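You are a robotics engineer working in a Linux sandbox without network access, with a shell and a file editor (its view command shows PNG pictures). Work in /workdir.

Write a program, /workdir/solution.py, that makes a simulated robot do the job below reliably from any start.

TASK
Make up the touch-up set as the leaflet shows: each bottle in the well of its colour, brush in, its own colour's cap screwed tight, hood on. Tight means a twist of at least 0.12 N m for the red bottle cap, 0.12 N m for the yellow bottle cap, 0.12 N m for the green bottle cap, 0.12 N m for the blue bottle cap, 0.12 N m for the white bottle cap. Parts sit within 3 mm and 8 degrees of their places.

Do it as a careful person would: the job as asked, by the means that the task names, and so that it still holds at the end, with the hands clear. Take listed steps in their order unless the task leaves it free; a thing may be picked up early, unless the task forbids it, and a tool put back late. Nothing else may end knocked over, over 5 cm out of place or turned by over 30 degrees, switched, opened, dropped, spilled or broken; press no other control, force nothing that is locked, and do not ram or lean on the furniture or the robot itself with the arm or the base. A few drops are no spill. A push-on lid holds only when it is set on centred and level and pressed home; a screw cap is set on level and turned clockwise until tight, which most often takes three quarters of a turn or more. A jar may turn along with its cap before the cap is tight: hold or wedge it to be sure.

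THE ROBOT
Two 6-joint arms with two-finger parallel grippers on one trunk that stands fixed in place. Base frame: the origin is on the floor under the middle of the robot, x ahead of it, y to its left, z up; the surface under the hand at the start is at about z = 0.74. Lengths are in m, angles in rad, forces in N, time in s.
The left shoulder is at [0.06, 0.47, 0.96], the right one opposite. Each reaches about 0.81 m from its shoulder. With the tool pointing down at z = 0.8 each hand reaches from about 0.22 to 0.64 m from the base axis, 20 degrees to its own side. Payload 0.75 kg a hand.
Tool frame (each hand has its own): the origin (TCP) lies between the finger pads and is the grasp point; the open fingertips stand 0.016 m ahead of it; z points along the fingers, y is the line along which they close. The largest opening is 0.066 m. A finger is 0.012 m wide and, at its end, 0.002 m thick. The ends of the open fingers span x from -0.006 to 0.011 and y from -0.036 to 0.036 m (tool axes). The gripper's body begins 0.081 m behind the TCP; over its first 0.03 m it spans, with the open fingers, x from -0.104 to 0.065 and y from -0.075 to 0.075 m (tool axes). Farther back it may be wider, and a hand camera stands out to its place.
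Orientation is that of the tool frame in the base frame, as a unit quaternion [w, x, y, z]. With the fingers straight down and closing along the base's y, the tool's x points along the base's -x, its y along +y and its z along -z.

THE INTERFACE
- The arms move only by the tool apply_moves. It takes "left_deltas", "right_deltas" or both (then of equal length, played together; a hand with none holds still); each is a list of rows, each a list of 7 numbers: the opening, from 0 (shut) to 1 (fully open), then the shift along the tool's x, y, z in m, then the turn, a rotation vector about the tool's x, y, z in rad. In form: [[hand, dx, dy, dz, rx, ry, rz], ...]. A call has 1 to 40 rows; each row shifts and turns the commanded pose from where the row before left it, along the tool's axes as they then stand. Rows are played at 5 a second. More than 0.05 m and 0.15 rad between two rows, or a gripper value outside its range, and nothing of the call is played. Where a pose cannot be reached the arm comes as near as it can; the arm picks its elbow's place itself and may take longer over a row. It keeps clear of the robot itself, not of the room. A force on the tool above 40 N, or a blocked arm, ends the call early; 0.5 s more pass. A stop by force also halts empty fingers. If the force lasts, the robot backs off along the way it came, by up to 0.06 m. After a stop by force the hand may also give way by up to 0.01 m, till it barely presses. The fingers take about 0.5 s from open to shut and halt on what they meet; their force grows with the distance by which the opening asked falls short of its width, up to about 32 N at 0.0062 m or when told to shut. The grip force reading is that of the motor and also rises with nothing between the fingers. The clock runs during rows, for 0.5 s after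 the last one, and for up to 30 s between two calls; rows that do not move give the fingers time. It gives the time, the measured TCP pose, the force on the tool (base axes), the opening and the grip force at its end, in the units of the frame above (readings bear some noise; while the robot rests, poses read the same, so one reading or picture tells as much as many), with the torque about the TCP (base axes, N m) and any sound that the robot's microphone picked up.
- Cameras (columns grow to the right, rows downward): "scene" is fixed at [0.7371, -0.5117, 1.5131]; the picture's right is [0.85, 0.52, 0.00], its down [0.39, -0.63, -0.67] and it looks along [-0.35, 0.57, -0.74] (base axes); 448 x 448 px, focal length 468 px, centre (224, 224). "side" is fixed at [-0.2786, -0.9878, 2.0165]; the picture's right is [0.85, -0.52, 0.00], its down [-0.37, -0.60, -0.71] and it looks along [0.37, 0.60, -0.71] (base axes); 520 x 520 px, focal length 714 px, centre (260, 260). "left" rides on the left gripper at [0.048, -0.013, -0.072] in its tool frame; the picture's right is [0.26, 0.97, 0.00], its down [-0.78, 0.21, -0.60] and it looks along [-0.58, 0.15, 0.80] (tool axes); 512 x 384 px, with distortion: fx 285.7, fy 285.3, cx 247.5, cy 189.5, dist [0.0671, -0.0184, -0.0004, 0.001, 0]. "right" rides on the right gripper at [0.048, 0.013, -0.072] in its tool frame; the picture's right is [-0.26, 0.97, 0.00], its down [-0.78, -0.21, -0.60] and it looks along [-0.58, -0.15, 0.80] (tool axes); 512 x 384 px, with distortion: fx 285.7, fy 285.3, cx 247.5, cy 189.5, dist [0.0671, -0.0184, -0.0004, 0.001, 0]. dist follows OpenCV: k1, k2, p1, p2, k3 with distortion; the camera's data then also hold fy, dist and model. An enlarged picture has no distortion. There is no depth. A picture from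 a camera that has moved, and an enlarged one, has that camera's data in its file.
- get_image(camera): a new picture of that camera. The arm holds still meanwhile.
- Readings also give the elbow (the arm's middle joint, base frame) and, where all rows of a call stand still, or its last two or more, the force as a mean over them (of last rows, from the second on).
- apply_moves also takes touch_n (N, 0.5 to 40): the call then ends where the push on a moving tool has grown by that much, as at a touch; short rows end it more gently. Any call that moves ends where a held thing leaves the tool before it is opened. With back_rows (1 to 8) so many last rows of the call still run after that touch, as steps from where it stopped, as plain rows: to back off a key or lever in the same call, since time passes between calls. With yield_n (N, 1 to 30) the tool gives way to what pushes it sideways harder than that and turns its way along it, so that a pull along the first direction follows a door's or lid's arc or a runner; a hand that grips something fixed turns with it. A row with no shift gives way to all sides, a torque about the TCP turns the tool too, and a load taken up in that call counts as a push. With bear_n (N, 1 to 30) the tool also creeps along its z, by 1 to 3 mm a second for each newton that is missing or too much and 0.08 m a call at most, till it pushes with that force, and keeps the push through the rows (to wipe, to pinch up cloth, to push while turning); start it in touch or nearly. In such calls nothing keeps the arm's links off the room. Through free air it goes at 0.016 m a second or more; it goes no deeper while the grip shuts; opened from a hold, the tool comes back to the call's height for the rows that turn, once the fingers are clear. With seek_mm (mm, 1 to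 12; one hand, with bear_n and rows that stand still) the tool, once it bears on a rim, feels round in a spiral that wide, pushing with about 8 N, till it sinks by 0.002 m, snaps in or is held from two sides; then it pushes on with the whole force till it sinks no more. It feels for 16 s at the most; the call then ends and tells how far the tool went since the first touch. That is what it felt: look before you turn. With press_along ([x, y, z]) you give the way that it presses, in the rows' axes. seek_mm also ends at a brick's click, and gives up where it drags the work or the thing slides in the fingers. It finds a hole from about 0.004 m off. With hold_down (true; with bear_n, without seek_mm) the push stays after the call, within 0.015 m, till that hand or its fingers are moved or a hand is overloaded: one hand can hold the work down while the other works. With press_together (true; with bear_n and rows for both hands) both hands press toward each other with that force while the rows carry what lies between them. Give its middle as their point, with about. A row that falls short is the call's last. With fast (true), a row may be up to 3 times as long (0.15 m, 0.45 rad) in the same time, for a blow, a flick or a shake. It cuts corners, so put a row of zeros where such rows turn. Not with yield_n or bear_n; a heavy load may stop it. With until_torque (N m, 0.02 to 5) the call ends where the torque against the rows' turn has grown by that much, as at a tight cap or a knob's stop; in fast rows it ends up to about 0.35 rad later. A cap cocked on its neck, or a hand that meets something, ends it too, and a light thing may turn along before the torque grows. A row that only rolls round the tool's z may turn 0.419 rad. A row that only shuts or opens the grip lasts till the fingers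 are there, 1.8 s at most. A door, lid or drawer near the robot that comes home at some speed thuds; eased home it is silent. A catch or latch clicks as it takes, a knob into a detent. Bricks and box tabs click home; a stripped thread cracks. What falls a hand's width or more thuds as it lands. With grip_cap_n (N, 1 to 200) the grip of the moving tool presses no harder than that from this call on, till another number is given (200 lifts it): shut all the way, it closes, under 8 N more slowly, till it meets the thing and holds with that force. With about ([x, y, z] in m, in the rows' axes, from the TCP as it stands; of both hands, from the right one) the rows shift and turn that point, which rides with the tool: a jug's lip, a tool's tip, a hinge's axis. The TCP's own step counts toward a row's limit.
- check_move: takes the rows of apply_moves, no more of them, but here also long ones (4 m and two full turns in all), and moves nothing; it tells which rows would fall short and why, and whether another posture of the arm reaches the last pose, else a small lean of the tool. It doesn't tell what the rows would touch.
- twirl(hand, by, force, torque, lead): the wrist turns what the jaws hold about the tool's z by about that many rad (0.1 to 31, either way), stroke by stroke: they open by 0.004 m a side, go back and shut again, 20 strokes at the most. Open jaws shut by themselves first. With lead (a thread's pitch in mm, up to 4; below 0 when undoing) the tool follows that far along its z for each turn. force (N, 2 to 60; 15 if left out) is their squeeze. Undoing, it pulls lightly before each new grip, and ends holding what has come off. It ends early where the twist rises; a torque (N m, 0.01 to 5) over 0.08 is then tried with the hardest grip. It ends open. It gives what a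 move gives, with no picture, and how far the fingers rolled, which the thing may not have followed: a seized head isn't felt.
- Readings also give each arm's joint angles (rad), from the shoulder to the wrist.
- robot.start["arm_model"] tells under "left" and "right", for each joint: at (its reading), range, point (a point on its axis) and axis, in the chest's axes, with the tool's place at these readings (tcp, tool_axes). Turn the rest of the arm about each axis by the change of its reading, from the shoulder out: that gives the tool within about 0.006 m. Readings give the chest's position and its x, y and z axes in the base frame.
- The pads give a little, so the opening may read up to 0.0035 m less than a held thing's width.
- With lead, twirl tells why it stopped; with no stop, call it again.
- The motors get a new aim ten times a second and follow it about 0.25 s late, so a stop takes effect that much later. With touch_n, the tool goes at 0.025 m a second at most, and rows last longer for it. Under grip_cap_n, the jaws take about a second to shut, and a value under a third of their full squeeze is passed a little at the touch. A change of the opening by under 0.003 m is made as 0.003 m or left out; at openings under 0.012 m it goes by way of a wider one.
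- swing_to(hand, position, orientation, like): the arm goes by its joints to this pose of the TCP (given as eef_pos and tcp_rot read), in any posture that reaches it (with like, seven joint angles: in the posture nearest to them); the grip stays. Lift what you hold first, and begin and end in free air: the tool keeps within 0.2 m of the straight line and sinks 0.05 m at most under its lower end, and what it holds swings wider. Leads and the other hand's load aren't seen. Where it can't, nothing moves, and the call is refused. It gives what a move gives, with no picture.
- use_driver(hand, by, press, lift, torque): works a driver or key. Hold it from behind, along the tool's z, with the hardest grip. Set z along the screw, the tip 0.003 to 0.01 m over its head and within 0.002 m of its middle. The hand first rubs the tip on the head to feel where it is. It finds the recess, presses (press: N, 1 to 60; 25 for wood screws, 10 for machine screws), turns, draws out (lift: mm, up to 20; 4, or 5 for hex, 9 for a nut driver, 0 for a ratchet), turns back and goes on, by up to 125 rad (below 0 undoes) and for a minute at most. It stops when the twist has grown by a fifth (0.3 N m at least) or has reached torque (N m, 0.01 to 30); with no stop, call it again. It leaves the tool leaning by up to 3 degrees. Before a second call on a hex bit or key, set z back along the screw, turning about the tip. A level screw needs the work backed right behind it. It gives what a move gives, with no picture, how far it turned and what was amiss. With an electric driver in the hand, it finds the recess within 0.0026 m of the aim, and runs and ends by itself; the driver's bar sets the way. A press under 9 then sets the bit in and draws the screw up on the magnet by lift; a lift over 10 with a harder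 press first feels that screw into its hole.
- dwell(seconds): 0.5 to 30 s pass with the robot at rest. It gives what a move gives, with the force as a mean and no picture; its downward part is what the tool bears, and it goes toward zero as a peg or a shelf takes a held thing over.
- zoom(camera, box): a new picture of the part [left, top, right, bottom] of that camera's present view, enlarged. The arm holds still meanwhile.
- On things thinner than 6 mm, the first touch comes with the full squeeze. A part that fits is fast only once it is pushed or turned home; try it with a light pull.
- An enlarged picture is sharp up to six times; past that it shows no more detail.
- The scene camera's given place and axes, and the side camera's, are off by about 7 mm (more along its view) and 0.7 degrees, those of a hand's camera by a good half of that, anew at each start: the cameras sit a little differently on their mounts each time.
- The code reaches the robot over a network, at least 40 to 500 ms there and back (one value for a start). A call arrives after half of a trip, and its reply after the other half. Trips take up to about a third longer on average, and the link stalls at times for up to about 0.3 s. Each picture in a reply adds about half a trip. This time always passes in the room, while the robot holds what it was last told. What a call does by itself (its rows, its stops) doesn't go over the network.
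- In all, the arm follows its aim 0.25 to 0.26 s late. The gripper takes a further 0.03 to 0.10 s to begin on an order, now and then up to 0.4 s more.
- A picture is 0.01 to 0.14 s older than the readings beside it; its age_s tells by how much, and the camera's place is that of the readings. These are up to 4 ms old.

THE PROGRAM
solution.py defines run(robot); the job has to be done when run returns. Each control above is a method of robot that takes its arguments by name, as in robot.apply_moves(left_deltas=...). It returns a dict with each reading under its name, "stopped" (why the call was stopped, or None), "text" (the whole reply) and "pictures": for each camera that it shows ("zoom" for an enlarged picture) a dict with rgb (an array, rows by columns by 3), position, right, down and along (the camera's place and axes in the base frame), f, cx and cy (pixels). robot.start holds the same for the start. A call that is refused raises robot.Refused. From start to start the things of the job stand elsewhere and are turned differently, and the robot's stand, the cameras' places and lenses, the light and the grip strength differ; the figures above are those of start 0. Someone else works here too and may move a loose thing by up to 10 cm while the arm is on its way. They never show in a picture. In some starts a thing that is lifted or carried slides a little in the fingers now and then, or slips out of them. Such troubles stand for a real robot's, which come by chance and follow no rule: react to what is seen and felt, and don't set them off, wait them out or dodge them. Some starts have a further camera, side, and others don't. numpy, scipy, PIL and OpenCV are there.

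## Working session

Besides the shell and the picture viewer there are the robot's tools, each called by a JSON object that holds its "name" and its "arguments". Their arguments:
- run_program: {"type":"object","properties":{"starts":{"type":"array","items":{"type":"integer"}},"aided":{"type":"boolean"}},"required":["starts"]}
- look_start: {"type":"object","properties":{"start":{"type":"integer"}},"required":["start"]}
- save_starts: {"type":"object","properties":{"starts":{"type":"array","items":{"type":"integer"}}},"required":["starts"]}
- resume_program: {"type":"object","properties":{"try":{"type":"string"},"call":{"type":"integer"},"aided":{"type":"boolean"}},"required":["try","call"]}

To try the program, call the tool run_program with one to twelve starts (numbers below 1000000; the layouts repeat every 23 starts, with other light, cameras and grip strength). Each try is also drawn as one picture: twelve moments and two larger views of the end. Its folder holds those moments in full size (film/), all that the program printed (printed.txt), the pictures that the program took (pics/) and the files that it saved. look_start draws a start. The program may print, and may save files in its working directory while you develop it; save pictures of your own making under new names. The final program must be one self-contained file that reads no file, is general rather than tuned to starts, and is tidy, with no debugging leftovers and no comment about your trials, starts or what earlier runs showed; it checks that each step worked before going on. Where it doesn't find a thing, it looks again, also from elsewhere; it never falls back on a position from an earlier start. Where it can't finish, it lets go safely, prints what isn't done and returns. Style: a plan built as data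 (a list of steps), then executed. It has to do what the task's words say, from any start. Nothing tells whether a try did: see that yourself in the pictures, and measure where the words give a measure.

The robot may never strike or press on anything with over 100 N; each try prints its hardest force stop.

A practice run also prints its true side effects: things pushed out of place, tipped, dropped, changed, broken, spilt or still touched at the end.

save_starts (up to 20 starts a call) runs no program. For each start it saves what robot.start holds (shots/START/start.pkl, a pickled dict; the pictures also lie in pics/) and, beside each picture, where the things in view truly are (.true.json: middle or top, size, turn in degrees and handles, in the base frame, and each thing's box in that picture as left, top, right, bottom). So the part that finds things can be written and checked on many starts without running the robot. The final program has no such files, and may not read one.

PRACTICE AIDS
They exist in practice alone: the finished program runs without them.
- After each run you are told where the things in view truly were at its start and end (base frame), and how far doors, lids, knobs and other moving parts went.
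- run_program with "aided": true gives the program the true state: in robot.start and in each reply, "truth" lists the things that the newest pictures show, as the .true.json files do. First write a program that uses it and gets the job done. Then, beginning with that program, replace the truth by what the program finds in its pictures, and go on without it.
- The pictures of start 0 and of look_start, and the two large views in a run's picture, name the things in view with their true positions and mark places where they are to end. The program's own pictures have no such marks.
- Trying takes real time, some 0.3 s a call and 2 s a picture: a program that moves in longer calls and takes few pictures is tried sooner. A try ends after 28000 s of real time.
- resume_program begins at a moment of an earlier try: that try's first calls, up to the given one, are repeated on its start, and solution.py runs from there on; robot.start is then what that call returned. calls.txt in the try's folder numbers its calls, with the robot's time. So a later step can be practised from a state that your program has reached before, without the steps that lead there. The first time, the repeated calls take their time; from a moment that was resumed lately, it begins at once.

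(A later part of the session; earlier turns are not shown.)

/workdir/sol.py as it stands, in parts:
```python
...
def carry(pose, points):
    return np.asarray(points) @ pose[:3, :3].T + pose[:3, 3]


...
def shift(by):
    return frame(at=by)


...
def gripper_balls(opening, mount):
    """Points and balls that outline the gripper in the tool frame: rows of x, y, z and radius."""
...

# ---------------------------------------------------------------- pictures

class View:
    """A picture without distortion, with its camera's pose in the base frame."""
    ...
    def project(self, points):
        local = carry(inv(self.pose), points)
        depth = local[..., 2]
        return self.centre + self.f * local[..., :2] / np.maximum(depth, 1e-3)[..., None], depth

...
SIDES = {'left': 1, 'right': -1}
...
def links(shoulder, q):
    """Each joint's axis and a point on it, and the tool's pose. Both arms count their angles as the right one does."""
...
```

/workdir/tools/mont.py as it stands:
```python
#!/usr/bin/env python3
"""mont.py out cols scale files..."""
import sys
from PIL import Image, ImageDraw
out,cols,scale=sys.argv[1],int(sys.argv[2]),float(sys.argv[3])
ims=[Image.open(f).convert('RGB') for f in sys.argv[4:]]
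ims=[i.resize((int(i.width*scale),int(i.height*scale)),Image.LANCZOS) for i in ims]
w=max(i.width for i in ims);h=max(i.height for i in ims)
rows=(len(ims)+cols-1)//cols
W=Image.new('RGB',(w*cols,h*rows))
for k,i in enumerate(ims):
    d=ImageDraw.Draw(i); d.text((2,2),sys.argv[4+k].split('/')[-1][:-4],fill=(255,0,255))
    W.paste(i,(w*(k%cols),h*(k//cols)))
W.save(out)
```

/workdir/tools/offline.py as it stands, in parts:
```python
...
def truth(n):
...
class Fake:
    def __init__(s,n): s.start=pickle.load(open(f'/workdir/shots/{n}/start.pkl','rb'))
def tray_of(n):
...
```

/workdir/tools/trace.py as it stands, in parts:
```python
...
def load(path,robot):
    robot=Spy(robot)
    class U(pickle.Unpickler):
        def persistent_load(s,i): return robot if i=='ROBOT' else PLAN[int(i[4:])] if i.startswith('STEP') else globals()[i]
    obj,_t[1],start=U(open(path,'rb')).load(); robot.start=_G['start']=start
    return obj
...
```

```bash
cd /workdir; grep -v "pic .* tray\| find " runs/027_start215/log.txt | sed -n '1,200p' | awk 'NR>18' | grep -n "" | sed -n '20,62p' | cut -c1-330; cat > /tmp/pl.py <<'E'
import pickle,sys,numpy as np
np.set_printoptions(precision=3,suppress=True,linewidth=200)
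sys.path.insert(0,'/workdir')
from sol import *
def plays(d):
    f=open(d+'/plays.pkl','rb'); o=[]
    while True:
        try:o.append(pickle.load(f))
        except EOFError: return o
if __name__=='__main__':
  for p in plays(sys.argv[1]):
    if int(sys.argv[2])<=p['n']<=int(sys.argv[3]):
        sh=np.array([.06,.47*SIDES[p['side']],.96])
        print(p['n'],p['side'],p['fn'],len(p['aims']),'r0',p['r0'],'aim',p['aims'][-1],'r',p['r'],'F',p['F'],p['stop'] and p['stop'][:60], 'w %.3f'%p['w'])
        a,pts,t=links(sh,p['r']); print('     elbow',pts[2],'wrist',pts[3],'tcp',t[:3,3],'z',t[:3,2])
E
python3 /tmp/pl.py runs/027_start215 114 121
```

```text
20:[73 124s cpu31] at grip [-0.2 -0.2 -0.4  0.1  0.5 -0.1]
21:[74 126s cpu31] take green bottle width 29.1 of 30.0 open 46
22:[77 132s cpu31] pic 29 load green bottle 0.74 136 1 [-1.7  0.2  1.1 -0.3 -0.8  0.4] | true-est [-0.9 -1.4  0.2] yaw -90 tilt 1
23:[79 134s cpu32] steer z 23 miss [-0.8 -0.4 -2.3] F [-1.8  1.1  1.2]
24:[80 135s cpu32] steer z 10 miss [ 0.1  0.6 -0.3] F [ 2.1 -4.2  1.5]
25:[81 136s cpu32] steer z -2 miss [-0.1  0.8  0.8] F [-3.5  3.1  5.2]
26:[84 139s cpu32] pic 31 locate green bottle 0.89 119 0.81 [ 0.3  0.7  0.4 -0.1  0.1  0.2] | true-est [-0.6 -1.1 -0.4] yaw -90 tilt 0
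27:[84 139s cpu32] step blue bottle into its well
28:[84 139s cpu32] plan blue bottle 10.1 left w30 tilt0>0 to [0.313 0.016 0.781] checks 3
29:[84 139s cpu32] plan blue bottle 10.1 left w30 tilt0>0 to [0.313 0.016 0.781] checks 3
30:[84 139s cpu32] plan blue bottle 16.6 right w30 tilt15>15 to [ 0.485 -0.019  0.792] checks 4
31:[87 149s cpu32] pic 32 locate blue bottle 0.86 149 0.69 [-1.   0.3 -0.6  0.1 -0.1 -1.8] | true-est [ 0.7 -1.8 -0.1] yaw 72 tilt 0
32:[89 152s cpu32] at grip [-0.2 -0.6 -2.4  0.   0.3 -0.4]
33:[90 154s cpu32] take blue bottle width 29.1 of 30.0 open 46
34:[93 161s cpu33] pic 33 load blue bottle 0.81 125 1 [ 1.5 -0.4 -0.1  0.5  0.4  0.1] | true-est [-1.1 -1.4  1.1] yaw -90 tilt 1
35:[95 163s cpu33] steer z 23 miss [1.5 1.3 5. ] F [ 9.2 11.6 -1.1]
36:[96 165s cpu33] steer z 10 miss [ 0.4 -0.3 -2.6] F [-2.6 -3.4  2.7]
37:[97 166s cpu33] steer z -2 miss [ 1.5 -0.   1.5] F [1.7 1.2 7.4]
38:[100 169s cpu33] pic 35 locate blue bottle 0.94 105 0.90 [ 0.8  0.  -0.3  0.1  0.1  0.5] | true-est [-0.4 -1.8  0.3] yaw -90 tilt 0
39:[100 169s cpu33] step yellow bottle into its well
40:[100 169s cpu33] plan yellow bottle 10.4 left w30 tilt0>0 to [0.486 0.082 0.792] checks 4
41:[103 176s cpu33] pic 36 locate yellow bottle 0.85 160 0.81 [ 0.2  0.2 -0.8 -0.1 -0.  -0. ] | true-est [-0.5 -1.7  0.5] yaw 170 tilt 0
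42:[105 179s cpu33] at grip [ 0.3 -0.4  0.8  0.1 -0.2  0.1]
43:[106 180s cpu33] take yellow bottle width 29.4 of 30.0 open 46
44:[109 186s cpu34] pic 37 load yellow bottle 0.86 150 1 [-0.9  0.2  0.8 -0.  -0.1  0.1] | true-est [-1.  -2.4 -0. ] yaw -90 tilt 1
45:[111 188s cpu34] steer z 23 miss [-1.1  0.1 -3.5] F [ 3.5 -2.8  1.3]
46:[112 189s cpu34] steer z 10 miss [-1.4 -0.5 -0.3] F [-1.8 -0.2  1.5]
47:[113 191s cpu34] steer z -2 miss [-0.5 -0.2  1. ] F [-5.4  2.3  4.6]
48:[116 193s cpu34] pic 39 locate yellow bottle 0.95 136 0.90 [ 0.9  1.6  0.1  0.   0.3 -0.1] | true-est [-0.4 -2.8 -0. ] yaw -90 tilt 0
49:[116 193s cpu34] step white bottle into its well
50:[116 193s cpu34] plan red cap 10.9 right w26 tilt22>23 to [ 0.538 -0.178  0.766] checks 3
51:[116 193s cpu34] plan red cap 10.9 right w26 tilt22>23 to [ 0.538 -0.178  0.766] checks 3
52:[116 193s cpu34] plan white bottle 22.4 left w30 tilt52>38 to [ 0.485 -0.068  0.792] checks 4
53:[117 201s cpu35] STOPPED apply_moves stopped in row 34 (left hand): the arm was blocked; the commanded pose is now the measured one
54:[117 201s cpu35] TROUBLE white bottle into its well: the left arm stopped on its way: stopped in row 34 (left hand): the arm was blocked; the commanded pose is now the measured one
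55:[119 204s cpu35] STOPPED apply_moves stopped in row 4 (left hand): the arm was blocked; the commanded pose is now the measured one
56:[127 221s cpu35] pic 40 locate white bottle 0.15 228 0.15 [ 1.7 -1.2  0.1  0.   0.   0.3] | true-est [  8.9 522.  -37.1] yaw -101 tilt 90
57:[171 302s cpu42] pic 61 fixed 0.78 85
58:[175 302s cpu42] pic 62 fixed 0.89 162
59:[186 332s cpu57] orient red bottle [-0.3 -0.3 -0.3  5.1] after 5
60:[186 332s cpu57] orient blue cap [nan 0.3] after 0
61:[186 332s cpu57] orient green cap [nan 0.5] after 0
62:[186 332s cpu57] orient yellow cap [nan -0.] after 0
114 left ['grip', 'release', 'bring'] 1 r0 [-0.724  0.976  0.82  -0.038  1.351 -2.241] aim [-0.718  0.971  0.821 -0.034  1.348 -2.243] r [-0.719  0.981  0.82  -0.038  1.351 -2.241] F [-2.5  1.7  1.9] None w 0.047
     elbow [0.272 0.284 1.077] wrist [0.492 0.092 1.009] tcp [0.486 0.087 0.809] z [-0.032 -0.021 -0.999]
115 left ['follow', 'slide', 'release'] 4 r0 [-0.719  0.981  0.82  -0.038  1.351 -2.241] aim [-0.718  0.88   0.748 -0.034  1.46  -2.243] r [-0.717  0.934  0.756 -0.038  1.461 -2.241] F [-2.4  1.  -4. ] None w 0.047
     elbow [0.268 0.288 1.09 ] wrist [0.493 0.093 1.055] tcp [0.487 0.088 0.855] z [-0.032 -0.022 -0.999]
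117 left ['follow', 'travel', 'hover'] 34 r0 [-0.716  0.934  0.753 -0.037  1.466 -2.239] aim [ 0.395  0.91   1.307 -0.772  1.556  2.481] r [ 0.316  0.871  1.302 -0.761  1.55   2.478] F [ 3.1  0.7 -1.9] stopped in row 34 (left hand): the arm was blocked; the comm w 0.047
     elbow [0.315 0.553 1.108] wrist [0.55  0.63  0.938] tcp [0.518 0.475 0.816] z [-0.159 -0.777 -0.608]
119 left ['follow', 'slide', 'free_hand'] 4 r0 [ 0.316  0.871  1.302 -0.761  1.55   2.48 ] aim [ 0.376  0.867  1.172 -0.731  1.671  2.436] r [ 0.311  0.871  1.262 -0.74   1.606  2.459] F [1.6 0.7 0.6] stopped in row 4 (left hand): the arm was blocked; the comma w 0.047
     elbow [0.315 0.552 1.108] wrist [0.557 0.63  0.948] tcp [0.517 0.476 0.827] z [-0.197 -0.771 -0.606]
121 left ['follow', 'travel', 'park'] 19 r0 [ 0.311  0.871  1.262 -0.74   1.604  2.461] aim [-0.181 -0.487  2.222 -0.034  1.392  0.076] r [-0.18  -0.469  2.222 -0.037  1.395  0.08 ] F [ 5.3 -1.2  2.6] None w 0.047
     elbow [-0.021  0.485  1.254] wrist [0.269 0.432 1.2  ] tcp [0.267 0.425 1.   ] z [-0.013 -0.035 -0.999]
```

```bash
cd /workdir; ls runs/027_start215 runs/027_start215/film; python3 /tmp/pl.py runs/027_start224 110 112;python3 /tmp/pl.py runs/027_start215 202 204; grep -n "apply_moves" runs/027_start215/calls.txt | sed -n 1,2p | cut -c1-300
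```

```text
runs/027_start215:
calls.txt
ck
film
film.png
log.txt
pics
plays.pkl
printed.txt
solution.py
tr
truth.pkl

runs/027_start215/film:
00_0s.png
01_34s.png
02_89s.png
03_161s.png
04_238s.png
05_337s.png
06_537s.png
07_769s.png
08_998s.png
09_1173s.png
10_1449s.png
11_1615s.png
110 left ['follow', 'travel', 'hover'] 28 r0 [-0.689  0.87   0.968 -0.529  0.997  1.05 ] aim [ 0.399  0.686  1.691 -0.727  1.319 -0.658] r [ 0.374  0.654  1.695 -0.719  1.316 -0.648] F [-0.6  0.6 -1.8] stopped in row 29 (left hand): the arm was blocked; the comm w 0.047
     elbow [0.274 0.554 1.162] wrist [0.473 0.632 0.951] tcp [0.458 0.489 0.812] z [-0.076 -0.714 -0.696]
112 left ['follow', 'slide', 'free_hand'] 4 r0 [ 0.374  0.654  1.695 -0.717  1.316 -0.649] aim [ 0.436  0.576  1.598 -0.67   1.436 -0.687] r [ 0.367  0.654  1.66  -0.688  1.391 -0.67 ] F [ 1.3  0.2 -0.4] stopped in row 4 (left hand): the arm was blocked; the comma w 0.047
     elbow [0.274 0.552 1.162] wrist [0.481 0.632 0.959] tcp [0.454 0.488 0.823] z [-0.133 -0.72  -0.681]
202 left ['follow', 'travel', 'hover'] 33 r0 [-0.65   0.773  1.055 -0.038  1.33  -2.175] aim [ 0.397  0.904  1.313 -0.779  1.555  2.484] r [ 0.314  0.843  1.297 -0.719  1.529  2.169] F [-0.8 -0.1 -1.2] stopped in row 33 (left hand): the arm was blocked; the comm w 0.047
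     elbow [0.311 0.551 1.115] wrist [0.551 0.629 0.953] tcp [0.521 0.482 0.822] z [-0.149 -0.74  -0.656]
204 left ['follow', 'slide', 'free_hand'] 4 r0 [ 0.314  0.843  1.297 -0.719  1.529  2.164] aim [ 0.372  0.831  1.168 -0.693  1.654  2.127] r [ 0.309  0.843  1.248 -0.705  1.593  2.143] F [-1.7 -0.4  0.2] stopped in row 4 (left hand): the arm was blocked (forearm o w 0.047
     elbow [0.311 0.55  1.115] wrist [0.559 0.629 0.966] tcp [0.523 0.482 0.836] z [-0.182 -0.738 -0.65 ]
2:2 3.8 s apply_moves
3:3 5.0 s apply_moves
```

View /workdir/start0/pics/000_side.png

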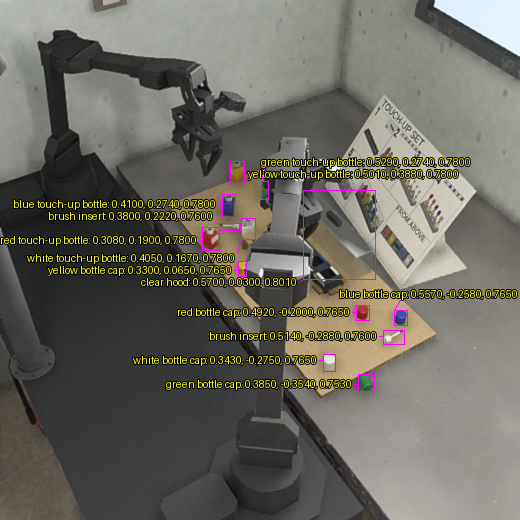

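```bash
cd /workdir; cat > /tmp/w.py <<'E'
import pickle,sys,json,numpy as np,cv2
sys.path.insert(0,'/workdir')
from sol import *
T={1:(485,80),2:(535,30),3:(485,130),5:(535,130),15:(535,130),6:(585,30),22:(585,80)}
ims=[]
for n in (0,8,3,5,6,22,1,15):
    s=pickle.load(open(f'shots/{n}/start.pkl','rb'))
    tx,ty=T.get(n,(485,30))
    for cam in ('scene',):
        p=s['pictures'][cam]; v=View(p); v.pose=v.told
        im=cv2.resize(p['rgb'][:,:,::-1].astype(np.uint8),None,fx=1,fy=1).copy()
        for y,c in ((ty/1000+0.635,(0,0,255)),(0.665,(255,0,0))):
            P=np.array([(x,y,0.74) for x in np.arange(0.2,1.1,0.02)])
            for u in v.project(P)[0]: cv2.circle(im,tuple(u.astype(int)),1,c,-1)
        cv2.putText(im,str(n),(5,20),0,.7,(0,255,255),2)
        ims.append(im)
cv2.imwrite('/tmp/w.png',np.vstack([np.hstack(ims[:4]),np.hstack(ims[4:])]))
E
python3 /tmp/w.py
```

```text
(no output)
```

View /tmp/w.png

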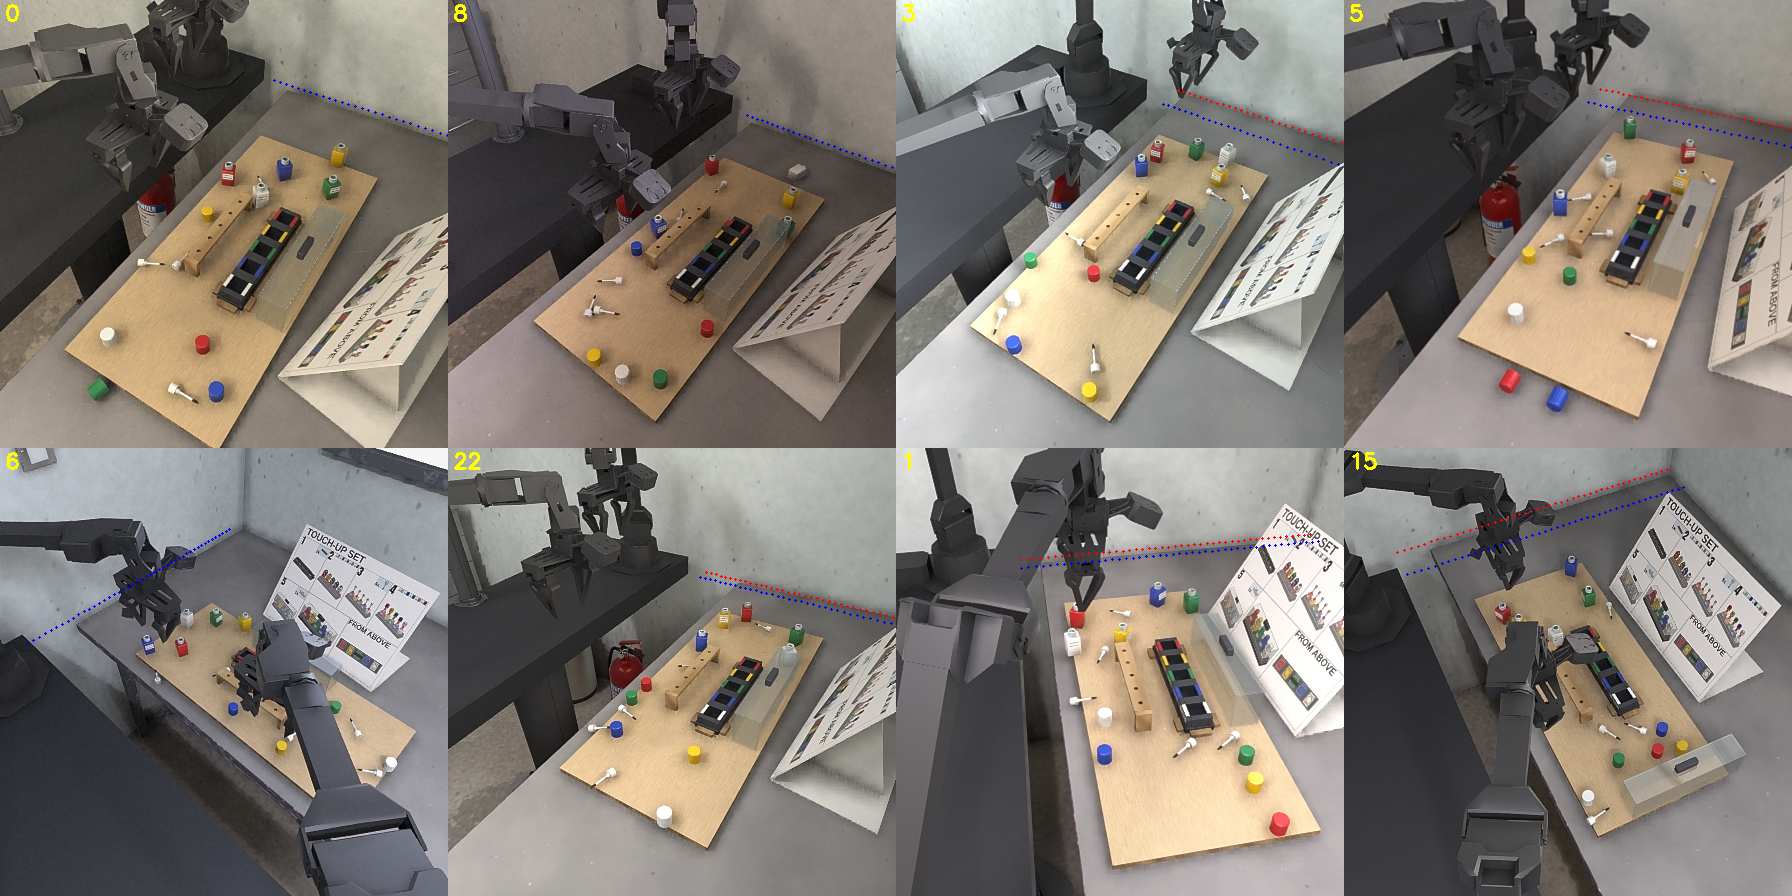

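```bash
cd /workdir; cat > /tmp/w2.py <<'E'
import sys; sys.path.insert(0,'/tmp')
from pl import *
T={1:(485,80),2:(535,30),3:(485,130),5:(535,130),15:(535,130),6:(585,30),22:(585,80)}
mount=shift((0.048,-0.013,-0.072))
B=gripper_balls(0.066,mount)
for s in (208,209,211,214,215,217,219,220,222,224,228,229):
    ty=T.get(s%23,(485,30))[1]/1000; res=[]
    for p in plays(f'runs/027_start{s}'):
        if p['side']!='left': continue
        sh=np.array([.06,.47,.96]); m=0
        for q in p['aims']:
            t=links(sh,q)[2]; P=carry(t,B[:,:3]); m=max(m,(P[:,1]+B[:,3]).max()-ty)
        if m>0.56: res.append((p['n'],p['fn'][2],round(m*1000)))
    print(s,res[:14])
E
python3 /tmp/w2.py; grep -n "step hood on" runs/027_start222/log.txt | head -2; awk '/step hood on/{f=1} f' runs/027_start222/log.txt | grep -v "pic .* tray" | head -70 | cut -c1-330
```

```text
208 []
209 []
211 []
214 []
215 [(117, 'hover', 674), (119, 'free_hand', 673), (121, 'park', 632), (202, 'hover', 675), (204, 'free_hand', 671), (206, 'park', 631), (264, 'hover', 676), (266, 'free_hand', 671), (268, 'park', 631), (326, 'hover', 676), (328, 'free_hand', 671), (330, 'park', 631), (388, 'hover', 677), (390, 'free_hand', 670)]
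217 []
219 []
220 []
222 []
224 [(110, 'hover', 649), (112, 'free_hand', 670), (114, 'approach', 638), (208, 'hover', 649), (210, 'free_hand', 670), (212, 'approach', 637), (276, 'hover', 650), (278, 'take', 634), (279, 'take', 624), (280, 'fetch', 616), (281, 'lift', 616), (282, 'put_down', 613)]
228 []
229 []
529:[717 1457s cpu216] step hood on
614:[888 1787s cpu300] step hood on
[717 1457s cpu216] step hood on
[717 1457s cpu218] plan hood 20.7 right w50 tilt7>0 to [0.362 0.006 0.802] | left w50 tilt8>7 to [0.536 0.123 0.813] checks 28
[720 1466s cpu218] pic 168 locate hood 0.60 114 0.47 [ 0.1 -1.9  0.2  0.  -0.  -0.4] | true-est [ 1.5 21.4  4.9] yaw -178 tilt 13
[722 1470s cpu218] at grip [-2.  -1.3 -1.9 -0.1  0.4  0.1]
[723 1471s cpu218] take hood width 49.6 of 50.0 open 66
[726 1476s cpu219] pic 169 load hood 0.46 151 2 [-0.3 -0.1 -2.5 -0.   0.   0.1] | true-est [13.  12.6  2.8] yaw 121 tilt 20
[728 1480s cpu219] down [ 1.7 -0.1 -1.8 -0.3 -0.2 -0.3]
[730 1482s cpu219] plan hood 10.4 left w50 tilt8>7 to [0.536 0.123 0.813] checks 4
[733 1491s cpu220] pic 170 locate hood 0.34 108 0.25 [ 17.3  11.7   0.3   0.1   0.  -29.8] | true-est [-13.2  -2.3 -21.8] yaw 119 tilt 90
[735 1493s cpu220] pic 171 locate hood 0.60 86 0.33 [ 76.2  27.3   0.7   0.1   0.  -31.1] | true-est [-72.  -17.9 -22.3] yaw 119 tilt 90
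[735 1493s cpu221] plan hood 10.3 left w50 tilt8>7 to [0.536 0.123 0.813] checks 4
[737 1497s cpu221] pic 172 locate hood 0.53 113 0.46 [16.4 -0.4  0.3  0.   0.   0.2] | true-est [-88.4 -17.5 -22.5] yaw 119 tilt 90
[739 1500s cpu222] pic 173 locate hood 0.58 109 0.44 [26.3 -2.3  0.1 -0.  -0.   5.3] | true-est [-98.3 -15.7 -22.4] yaw 119 tilt 90
[739 1500s cpu223] plan hood 10.6 left w50 tilt15>15 to [0.536 0.123 0.813] checks 4
[741 1502s cpu223] pic 174 locate hood 0.62 131 0.43 [-8.   0.2  0.1 -0.   0.  -5.1] | true-est [-90.3 -15.8 -22.4] yaw 119 tilt 90
[741 1502s cpu224] plan hood 10.6 left w50 tilt15>15 to [0.536 0.123 0.813] checks 4
[743 1505s cpu224] pic 175 locate hood 0.60 127 0.39 [-3.3  1.3  0.1 -0.   0.  -0.2] | true-est [-87.  -17.1 -22.5] yaw 119 tilt 90
[745 1508s cpu224] at grip [ 0.   0.6 -0.6 -0.   0.2  0.3]
[746 1509s cpu224] take hood width 0.0 of 50.0 open 66
[747 1511s cpu224] TROUBLE hood on: missed the hood
[754 1524s cpu224] pic 176 locate hood 0.23 281 0.20 [-5.4 -2.6 -0.  -0.  -0.  -0.2] | true-est [-164.1 -105.7  -33. ] yaw 119 tilt 90
[795 1599s cpu232] pic 196 fixed 0.94 56
[799 1599s cpu232] pic 197 fixed 0.84 128
[802 1599s cpu241] find dark hood 0.49 of 0.38 0.35 0.38 0.31 0.25 0.49 0.34 0.34 0.36 0.33 0.29 0.34 0.43 0.33 0.47 0.39 0.22 0.21
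[809 1626s cpu252] find dark hood 0.55 of 0.27 0.38 0.27 0.31 0.25 0.35 0.34 0.34 0.36 0.27 0.33 0.29 0.48 0.48 0.55 0.43 0.22 0.21
[880 1753s cpu274] find dark hood 0.61 of 0.31 0.29 0.29 0.22 0.46 0.25 0.33 0.33 0.32 0.28 0.26 0.47 0.43 0.61 0.44 0.23 0.41 0.27
[888 1787s cpu300] find dark hood 0.50 of 0.26 0.27 0.24 0.36 0.29 0.25 0.27 0.36 0.49 0.28 0.21 0.18 0.24 0.48 0.50 0.41 0.30 0.24
[888 1787s cpu300] survey tray [534.6 123.8 782.1] -0.75 missing [('hood', 'dark')]
[888 1787s cpu300]     green bottle green [534. 124. 792.] axis [-0. -0.  1.] true-est [0.8 6.8 0.4] yaw -91 tilt 0
[888 1787s cpu300]     blue bottle blue [534.  74. 792.] axis [ 0.01 -0.    1.  ] true-est [-0.3  5.9 -0. ] yaw -89 tilt 0
[888 1787s cpu300]     red bottle red [535. 223. 792.] axis [-0. -0.  1.] true-est [0.2 6.7 0.1] yaw -88 tilt 0
[888 1787s cpu300]     blue cap blue [534.  73. 825.] axis [-0. -0.  1.] true-est [ 0.4  7.3 -0.5] yaw 109 tilt 0
[888 1787s cpu300]     green cap green [535. 125. 825.] axis [-0. -0.  1.] true-est [ 0.4  5.9 -0.6] yaw 164 tilt 0
[888 1787s cpu300]     white bottle white [535.  23. 792.] axis [ 0. -0.  1.] true-est [-1.   6.5  0.1] yaw -89 tilt 0
[888 1787s cpu300]     brush red [529. 228. 804.] axis [ 0. -0.  1.] true-est [4.6 2.8 1.5] yaw 11 tilt 0
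[888 1787s cpu300]     brush white [537.  22. 805.] axis [ 0. -0.  1.] true-est [-0.9  6.   0.8] yaw -161 tilt 0
[888 1787s cpu300]     brush blue [535.  72. 805.] axis [-0. -0.  1.] true-est [-0.3  6.9  0.6] yaw 136 tilt 0
[888 1787s cpu300]     brush green [532. 123. 806.] axis [-0.  0.  1.] true-est [4.1 6.8 0.4] yaw 80 tilt 0
[888 1787s cpu300]     yellow bottle yellow [536. 172. 792.] axis [ 0.   -0.01  1.  ] true-est [-1.1  8.   0. ] yaw -90 tilt 0
[888 1787s cpu300]     brush yellow [536. 171. 806.] axis [-0. -0.  1.] true-est [-1.   6.6  0.3] yaw 103 tilt 0
[888 1787s cpu300]     yellow cap yellow [534. 174. 825.] axis [-0. -0.  1.] true-est [ 0.5  5.9 -0.5] yaw 143 tilt 0
[888 1787s cpu300]     red cap red [534. 223. 825.] axis [-0. -0.  1.] true-est [ 1.1  6.6 -0.5] yaw 161 tilt 0
[888 1787s cpu300]     white cap white [533.  22. 824.] axis [-0. -0.  1.] true-est [ 0.7  8.3 -0.5] yaw -128 tilt 0
[888 1787s cpu300] step hood on
[888 1787s cpu300] TROUBLE hood on: found no dark hood
[895 1828s cpu300] pic 221 locate hood 0.22 292 0.19 [-11.7   0.3  -0.5   0.    0.   -2. ] | true-est [-156.9 -109.1  -32.6] yaw 119 tilt 90
[936 1900s cpu306] pic 241 fixed 0.94 55
[940 1900s cpu307] pic 242 fixed 0.83 130
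[943 1900s cpu315] find dark hood 0.49 of 0.36 0.34 0.33 0.27 0.49 0.26 0.34 0.35 0.33 0.32 0.32 0.31 0.35 0.39 0.37 0.35 0.35 0.22
[950 1927s cpu327] find dark hood 0.51 of 0.33 0.30 0.30 0.32 0.27 0.29 0.34 0.35 0.33 0.32 0.32 0.31 0.40 0.50 0.40 0.47 0.32 0.51
[958 1958s cpu336] find dark hood 0.50 of 0.29 0.40 0.26 0.31 0.36 0.27 0.34 0.35 0.33 0.33 0.30 0.40 0.47 0.50 0.43 0.25 0.35 0.22
[966 1986s cpu349] find dark hood 0.66 of 0.47 0.29 0.44 0.40 0.31 0.27 0.34 0.35 0.33 0.32 0.32 0.35 0.55 0.52 0.66 0.39 0.35 0.22
[966 1986s cpu349] survey tray [534.7 123.8 782.1] -0.75 missing []
[966 1986s cpu349]     green bottle green [534. 124. 792.] axis [-0. -0.  1.] true-est [0.8 6.8 0.4] yaw -91 tilt 0
[966 1986s cpu349]     blue bottle blue [534.  74. 792.] axis [ 0.01 -0.    1.  ] true-est [-0.3  5.9 -0. ] yaw -89 tilt 0
[966 1986s cpu349]     red bottle red [535. 223. 792.] axis [-0. -0.  1.] true-est [0.2 6.7 0.1] yaw -88 tilt 0
[966 1986s cpu349]     blue cap blue [534.  73. 825.] axis [-0. -0.  1.] true-est [ 0.4  7.3 -0.5] yaw 109 tilt 0
[966 1986s cpu349]     green cap green [535. 125. 825.] axis [-0. -0.  1.] true-est [ 0.4  5.9 -0.6] yaw 164 tilt 0
[966 1986s cpu349]     white bottle white [535.  23. 792.] axis [ 0. -0.  1.] true-est [-1.   6.5  0.1] yaw -89 tilt 0
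[966 1986s cpu349]     brush red [529. 228. 804.] axis [ 0. -0.  1.] true-est [4.6 2.8 1.5] yaw 11 tilt 0
[966 1986s cpu349]     brush white [537.  22. 805.] axis [ 0. -0.  1.] true-est [-0.9  6.   0.8] yaw -161 tilt 0
[966 1986s cpu349]     brush blue [535.  72. 805.] axis [-0. -0.  1.] true-est [-0.3  6.9  0.6] yaw 136 tilt 0
[966 1986s cpu349]     brush green [532. 123. 806.] axis [-0.  0.  1.] true-est [4.1 6.8 0.4] yaw 80 tilt 0
[966 1986s cpu349]     yellow bottle yellow [536. 172. 792.] axis [ 0.   -0.01  1.  ] true-est [-1.1  8.   0. ] yaw -90 tilt 0
[966 1986s cpu349]     brush yellow [536. 171. 806.] axis [-0. -0.  1.] true-est [-1.   6.6  0.3] yaw 103 tilt 0
[966 1986s cpu349]     yellow cap yellow [534. 174. 825.] axis [-0. -0.  1.] true-est [ 0.5  5.9 -0.5] yaw 143 tilt 0
[966 1986s cpu349]     red cap red [534. 223. 825.] axis [-0. -0.  1.] true-est [ 1.1  6.6 -0.5] yaw 161 tilt 0
[966 1986s cpu349]     white cap white [533.  22. 824.] axis [-0. -0.  1.] true-est [ 0.7  8.3 -0.5] yaw -128 tilt 0
[966 1986s cpu349]     hood None [317.  14. 779.] axis [ 0.47 -0.88 -0.  ] true-est [48.9  1.1  0.9] yaw 119 tilt 90
[966 1986s cpu349] step hood on
```

```bash
cd /workdir; cat > /tmp/th.py <<'E'
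import pickle,sys
f=open(sys.argv[1]+'/truth.pkl','rb'); last={}
while True:
    try:n,t,tr=pickle.load(f)
    except EOFError: break
    for x in tr:
        if sys.argv[2] in x['name'] and 'centre' in x:
            k=(tuple(round(c/0.003) for c in x['centre']),round(x['tilt']/2))
            if last.get(x['name'])!=k: print(n,round(t),x['name'],x['centre'],x['yaw'],x['tilt'])
            last[x['name']]=k
E
python3 /tmp/th.py runs/027_start222 hood | head -20; grep -n "hood\|step" runs/027_start222/log.txt | sed -n 1,40p | cut -c1-200; cd runs/027_start222; python3 ../../tools/mont.py /tmp/m.png 4 0.9 tr/0168.jpg tr/0169.jpg tr/0170.jpg tr/0171.jpg film/00_0s.png film/06*.png film/07*.png film/11*.png
```

```text
0 0 clear hood [0.545, -0.204, 0.801] 179.0 0
327 623 clear hood [0.546, -0.214, 0.801] -180.0 10
329 643 clear hood [0.546, -0.22, 0.799] -178.0 13
475 957 clear hood [0.546, -0.221, 0.799] -178.0 13
726 1476 clear hood [0.375, 0.018, 0.835] 121.0 20
733 1491 clear hood [0.366, 0.015, 0.78] 119.0 90
35:[61 87s cpu21] find dark hood 0.82 of 0.82
62:[79 130s cpu28]     hood None [ 542. -211.  801.] axis [ 0. -0.  1.] true-est [3.4 7.2 0.1] yaw 179 tilt 0
70:[79 130s cpu28] step green bottle into its well
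83:[94 151s cpu30] step blue bottle into its well
125:[172 280s cpu49] find dark hood 0.97 of 0.97
151:[184 317s cpu55]     hood None [ 542. -211.  800.] axis [-0.  0.  1.] true-est [3.3 6.9 0.6] yaw 179 tilt 0
159:[184 317s cpu55] step yellow bottle into its well
175:[199 340s cpu57] step white bottle into its well
193:[214 385s cpu78] step red bottle into its well
205:[229 407s cpu80] step blue bottle into its well
217:[244 429s cpu81] step a brush into the green bottle
234:[260 456s cpu86] step a brush into the blue bottle
252:[277 495s cpu98] step a brush into the yellow bottle
269:[296 528s cpu102] step a brush into the white bottle
297:[327 623s cpu164] step a brush into the red bottle
322:[358 697s cpu184] step green cap screwed tight
351:[408 814s cpu187] step blue cap screwed tight
381:[472 947s cpu189] step yellow cap screwed tight
415:[533 1053s cpu207] find dark hood 0.70 of 0.67 0.57 0.50 0.35 0.29 0.36 0.37 0.38 0.36 0.36 0.32 0.27 0.70 0.44 0.20 0.37 0.22 0.25
435:[533 1053s cpu208]     hood None [ 544. -241.  794.] axis [0.02 0.12 0.99] true-est [ 1.7 19.5  5. ] yaw -178 tilt 13
437:[533 1053s cpu208] step white cap screwed tight
471:[605 1203s cpu210] step red cap screwed tight
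501:[661 1330s cpu214] step yellow cap screwed tight
529:[717 1457s cpu216] step hood on
530:[717 1457s cpu218] plan hood 20.7 right w50 tilt7>0 to [0.362 0.006 0.802] | left w50 tilt8>7 to [0.536 0.123 0.813] checks 28
531:[720 1466s cpu218] pic 168 locate hood 0.60 114 0.47 [ 0.1 -1.9  0.2  0.  -0.  -0.4] | true-est [ 1.5 21.4  4.9] yaw -178 tilt 13
533:[723 1471s cpu218] take hood width 49.6 of 50.0 open 66
534:[726 1476s cpu219] pic 169 load hood 0.46 151 2 [-0.3 -0.1 -2.5 -0.   0.   0.1] | true-est [13.  12.6  2.8] yaw 121 tilt 20
536:[730 1482s cpu219] plan hood 10.4 left w50 tilt8>7 to [0.536 0.123 0.813] checks 4
537:[733 1491s cpu220] pic 170 locate hood 0.34 108 0.25 [ 17.3  11.7   0.3   0.1   0.  -29.8] | true-est [-13.2  -2.3 -21.8] yaw 119 tilt 90
538:[735 1493s cpu220] pic 171 locate hood 0.60 86 0.33 [ 76.2  27.3   0.7   0.1   0.  -31.1] | true-est [-72.  -17.9 -22.3] yaw 119 tilt 90
539:[735 1493s cpu221] plan hood 10.3 left w50 tilt8>7 to [0.536 0.123 0.813] checks 4
540:[737 1497s cpu221] pic 172 locate hood 0.53 113 0.46 [16.4 -0.4  0.3  0.   0.   0.2] | true-est [-88.4 -17.5 -22.5] yaw 119 tilt 90
541:[739 1500s cpu222] pic 173 locate hood 0.58 109 0.44 [26.3 -2.3  0.1 -0.  -0.   5.3] | true-est [-98.3 -15.7 -22.4] yaw 119 tilt 90
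542:[739 1500s cpu223] plan hood 10.6 left w50 tilt15>15 to [0.536 0.123 0.813] checks 4
543:[741 1502s cpu223] pic 174 locate hood 0.62 131 0.43 [-8.   0.2  0.1 -0.   0.  -5.1] | true-est [-90.3 -15.8 -22.4] yaw 119 tilt 90
544:[741 1502s cpu224] plan hood 10.6 left w50 tilt15>15 to [0.536 0.123 0.813] checks 4
545:[743 1505s cpu224] pic 175 locate hood 0.60 127 0.39 [-3.3  1.3  0.1 -0.   0.  -0.2] | true-est [-87.  -17.1 -22.5] yaw 119 tilt 90
547:[746 1509s cpu224] take hood width 0.0 of 50.0 open 66
548:[747 1511s cpu224] TROUBLE hood on: missed the hood
```

View /tmp/m.png

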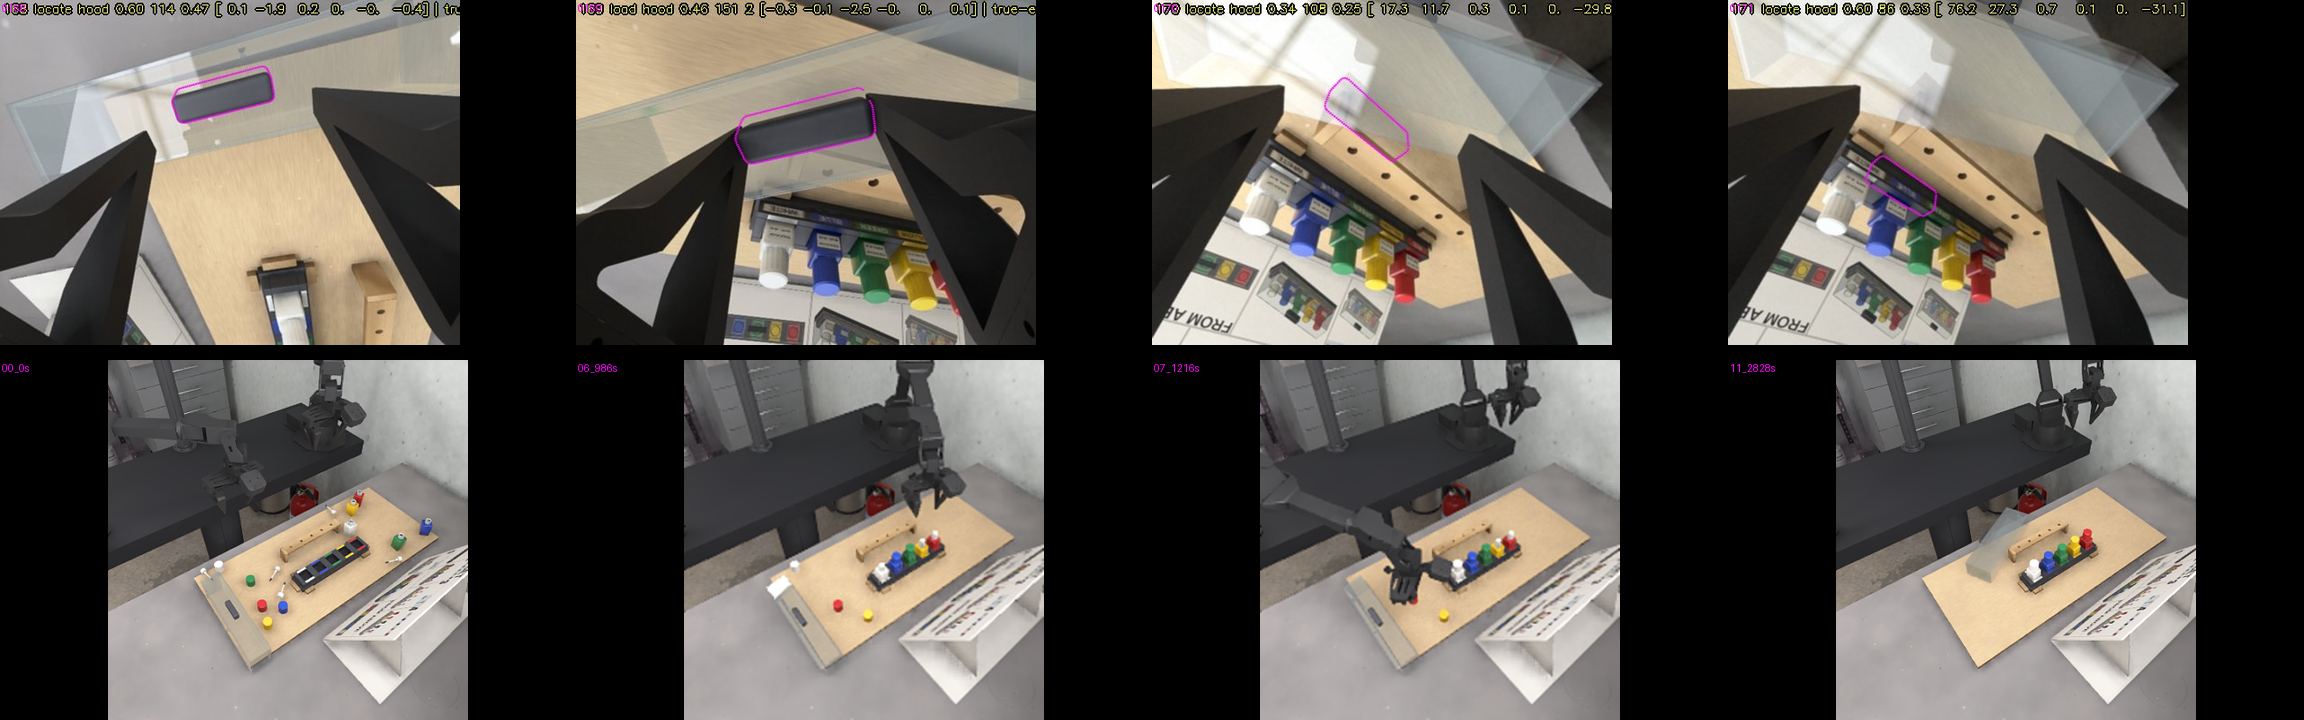

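```bash
cd /workdir; sed -n '269,322p' runs/027_start222/log.txt | grep -v "pic .* tray" | cut -c1-260; sed -n '381,386p' runs/027_start222/log.txt| cut -c1-260; python3 /tmp/th.py runs/027_start222 "yellow bottle cap" | head; grep -h "plan hood" runs/027_start*/log.txt | cut -c1-170 | head -14
```

```text
[296 528s cpu102] step a brush into the white bottle
[296 528s cpu106] plan brush 33.0 right w16 tilt13>0 to [ 0.361 -0.076  0.76 ] | left w16 tilt30>60 to [0.533 0.024 0.805] checks 84
[296 528s cpu107] plan brush 26.4 left w16 tilt30>60 to [0.533 0.024 0.805] checks 4
[296 528s cpu117] plan brush 14.2 right w16 tilt13>0 to [ 0.351 -0.073  0.76 ] checks 258
[296 528s cpu120] plan brush 14.6 right w16 tilt13>0 to [ 0.351 -0.073  0.76 ] checks 74
[296 528s cpu122] plan brush 14.6 right w16 tilt13>0 to [ 0.351 -0.073  0.76 ] checks 74
[296 528s cpu130] plan brush 14.2 right w16 tilt13>0 to [ 0.351 -0.073  0.76 ] checks 258
[296 528s cpu141] plan brush 14.2 right w16 tilt13>0 to [ 0.351 -0.073  0.76 ] checks 258
[296 528s cpu151] plan brush 14.2 right w16 tilt13>0 to [ 0.351 -0.073  0.76 ] checks 258
[296 528s cpu152] plan brush 26.4 left w16 tilt30>60 to [0.533 0.024 0.807] checks 4
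[298 564s cpu152] pic 88 locate brush 0.94 65 0.81 [-3.8  5.4 -0.2  0.2 -0.   0.3] | true-est [2.1 5.1 0.5] yaw -152 tilt 90
[298 564s cpu162] plan brush 32.9 right w16 tilt13>0 to [0.362 0.026 0.76 ] | right w16 tilt30>60 to [0.533 0.024 0.807] checks 261
[301 583s cpu162] pic 89 locate brush 0.79 123 0.68 [ 2.1 -0.8 -0.1  0.4  0.2  0.1] | true-est [-0.   5.9  0.5] yaw -152 tilt 90
[303 586s cpu162] at grip [ 0.1 -0.  -0.2 -0.   0.1 -0.2]
[304 587s cpu162] take brush width 14.5 of 16.0 open 32
[307 594s cpu162] pic 90 load brush 0.76 96 1 [ 0.9 -0.3 -0.1  0.  -0.2  0.3] | true-est [ 1.3  4.1 -0.2] yaw 0 tilt 90
[309 597s cpu162] down [ 1.9 -0.3 -0.1  0.3 -0.3 -0. ]
[311 600s cpu163] plan brush 18.4 right w16 tilt30>60 to [0.533 0.024 0.807] checks 4
[313 603s cpu163] pic 91 locate brush 0.92 105 0.92 [-2.2 -0.5  0.5  0.4 -0.1 -0.2] | true-est [ 0.6  4.1 -0.5] yaw 0 tilt 90
[315 606s cpu163] at grip [-0.8  0.1 -1.1  0.  -0.1  0.4]
[316 606s cpu163] take brush width 14.5 of 16.0 open 32
[319 615s cpu163] pic 92 load brush 0.74 66 1 [-1.  -0.1 -0.2 -0.1  0.3 -0.2] | true-est [-1.   8.   0.2] yaw -162 tilt 1
[321 615s cpu164] pic 94 locate white bottle 0.80 84 0.70 [ 1.7 -0.6 -0.1  0.1  0.1  0.1] | true-est [-0.   7.7 -0.1] yaw -90 tilt 0
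[322 618s cpu164] steer z 47 miss [-1.8  0.7 -1.7] F [-5.2 -4.8  3. ]
[323 619s cpu164] steer z 34 miss [-0.4 -0.3 -2. ] F [-6.4 -4.   2.8]
[324 621s cpu164] steer z 1 miss [0.4 0.6 1.5] F [-3.6 -2.6  3.5]
[327 623s cpu164] pic 95 locate brush 0.68 56 0.58 [ 1.8 -1.3 -0.   0.   0.  -0.2] | true-est [-0.9  8.   0.8] yaw -161 tilt 0
[327 623s cpu164] step a brush into the red bottle
[327 623s cpu166] plan brush 32.9 right w16 tilt13>0 to [ 0.362 -0.076  0.76 ] | left w16 tilt30>60 to [0.534 0.223 0.805] checks 48
[327 623s cpu170] plan brush 14.6 right w16 tilt13>0 to [ 0.352 -0.013  0.76 ] checks 74
[327 623s cpu172] plan brush 14.6 right w16 tilt13>0 to [ 0.352 -0.013  0.76 ] checks 74
[327 623s cpu175] plan brush 14.6 right w16 tilt13>0 to [ 0.352 -0.013  0.76 ] checks 74
[327 623s cpu179] plan brush 14.6 right w16 tilt13>0 to [ 0.352 -0.013  0.76 ] checks 74
[327 623s cpu180] plan brush 32.9 right w16 tilt13>0 to [ 0.362 -0.076  0.76 ] | left w16 tilt30>60 to [0.534 0.223 0.807] checks 52
[329 643s cpu180] pic 96 locate brush 0.92 123 0.87 [ 5.1 -5.3 -0.2  0.4  0.3  0.4] | true-est [ 0.9  5.8 -0. ] yaw 40 tilt 90
[329 643s cpu182] plan brush 35.5 right w16 tilt15>8 to [ 0.38  -0.066  0.76 ] | left w16 tilt30>60 to [0.534 0.223 0.807] checks 48
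[331 651s cpu182] pic 97 locate brush 0.82 127 0.80 [-0.8 -0.7 -0.4 -0.  -0.   0. ] | true-est [1.7 6.5 0.4] yaw 40 tilt 90
[333 654s cpu182] at grip [-0.9  0.5 -0.9  0.2 -0.   0.2]
[334 655s cpu182] take brush width 14.3 of 16.0 open 32
[337 662s cpu182] pic 98 load brush 0.78 93 1 [-1.1 -0.4 -1.2  0.  -0.4  0.3] | true-est [0.9 5.3 0.6] yaw -119 tilt 91
[339 665s cpu182] down [-0.  -0.6 -0.6 -0.4  0.1 -0.1]
[341 668s cpu183] plan brush 18.2 left w16 tilt30>60 to [0.534 0.223 0.807] checks 4
[344 676s cpu183] pic 99 locate brush 0.87 103 0.79 [-3.6  0.5 -0.4  0.  -0.   0.2] | true-est [3.8 4.2 0.4] yaw -119 tilt 90
[346 679s cpu183] at grip [-0.9  0.4 -2.  -0.   0.2 -0. ]
[347 680s cpu183] take brush width 14.5 of 16.0 open 32
[350 688s cpu183] pic 100 load brush 0.78 76 1 [ 0.4 -0.1  1.   0.   0.4  0. ] | true-est [2.  4.1 2.3] yaw 11 tilt 1
[352 688s cpu184] pic 102 locate red bottle 0.98 87 0.96 [-2.6  3.5 -0.9 -0.  -0.2 -0.5] | true-est [2.3 3.8 0.8] yaw -90 tilt 0
[353 691s cpu184] steer z 47 miss [0.1 0.5 0.5] F [ 0.2 -0.5  2.8]
[354 692s cpu184] steer z 34 miss [-0.3  2.  -0.2] F [1.4 0.3 1.9]
[355 694s cpu184] steer z 1 miss [-0.6  1.  -1. ] F [-4.   1.4  3.7]
[358 697s cpu184] pic 103 locate brush 0.83 65 0.79 [-2.2  2.  -0.8 -0.   0.   0.1] | true-est [2.6 3.8 1.5] yaw 11 tilt 0
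[358 697s cpu184] step green cap screwed tight
[472 947s cpu189] step yellow cap screwed tight
[472 947s cpu189] plan yellow cap 18.1 right w26 tilt30>30 to [ 0.36  -0.205  0.765] checks 3
[472 947s cpu189] plan yellow cap 18.1 right w26 tilt30>30 to [ 0.36  -0.205  0.765] checks 3
[472 947s cpu189] plan yellow cap 28.3 right w26 tilt30>30 to [0.362 0.005 0.766] | left w26 tilt0>0 to [0.531 0.174 0.829] checks 6
[475 957s cpu190] pic 116 locate yellow cap 0.01 61 0.04 [ 4.1  1.4  0.  -0.   0.   0. ] | true-est [16.1 59.8  0.9] yaw 147 tilt 0
[477 960s cpu191] pic 117 locate yellow cap 0.11 30 0.12 [ 0.4 45.6  0.1 -0.  -0.   1.3] | true-est [22.8 23.6 -0.2] yaw 147 tilt 0
0 0 yellow bottle cap [0.59, -0.136, 0.765] 150.0 0
475 957 yellow bottle cap [0.607, -0.081, 0.766] 147.0 0
477 960 yellow bottle cap [0.61, -0.073, 0.765] 147.0 0
670 1348 yellow bottle cap [0.363, 0.07, 0.791] -163.0 4
677 1362 yellow bottle cap [0.363, 0.07, 0.765] -163.0 0
683 1370 yellow bottle cap [0.534, 0.179, 0.87] -150.0 0
692 1383 yellow bottle cap [0.534, 0.18, 0.829] -150.0 0
720 1466 yellow bottle cap [0.535, 0.18, 0.824] 143.0 0
[673 1579s cpu318] plan hood 11.6 left w50 tilt30>30 to [0.493 0.079 0.813] checks 4
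[622 1176s cpu143] plan hood 18.2 left w50 tilt60>60 to [0.532 0.032 0.813] checks 4
[668 1441s cpu299] plan hood 11.6 left w50 tilt30>30 to [0.484 0.03  0.813] checks 4
[530 1269s cpu302] plan hood 12.8 left w50 tilt37>37 to [0.481 0.033 0.813] checks 4
[559 1219s cpu207] plan hood 13.4 left w50 tilt45>45 to [0.493 0.033 0.813] checks 4
[739 1590s cpu207] plan hood 13.7 left w50 tilt45>45 to [0.492 0.026 0.813] checks 4
[535 1176s cpu234] plan hood 12.6 left w50 tilt38>37 to [0.474 0.031 0.813] checks 4
[717 1457s cpu218] plan hood 20.7 right w50 tilt7>0 to [0.362 0.006 0.802] | left w50 tilt8>7 to [0.536 0.123 0.813] checks 28
[730 1482s cpu219] plan hood 10.4 left w50 tilt8>7 to [0.536 0.123 0.813] checks 4
[735 1493s cpu221] plan hood 10.3 left w50 tilt8>7 to [0.536 0.123 0.813] checks 4
[739 1500s cpu223] plan hood 10.6 left w50 tilt15>15 to [0.536 0.123 0.813] checks 4
[741 1502s cpu224] plan hood 10.6 left w50 tilt15>15 to [0.536 0.123 0.813] checks 4
[707 1458s cpu265] plan hood 12.9 left w50 tilt38>37 to [0.483 0.031 0.813] checks 4
[626 1397s cpu294] plan hood 13.4 left w50 tilt45>45 to [0.488 0.03  0.813] checks 4
```

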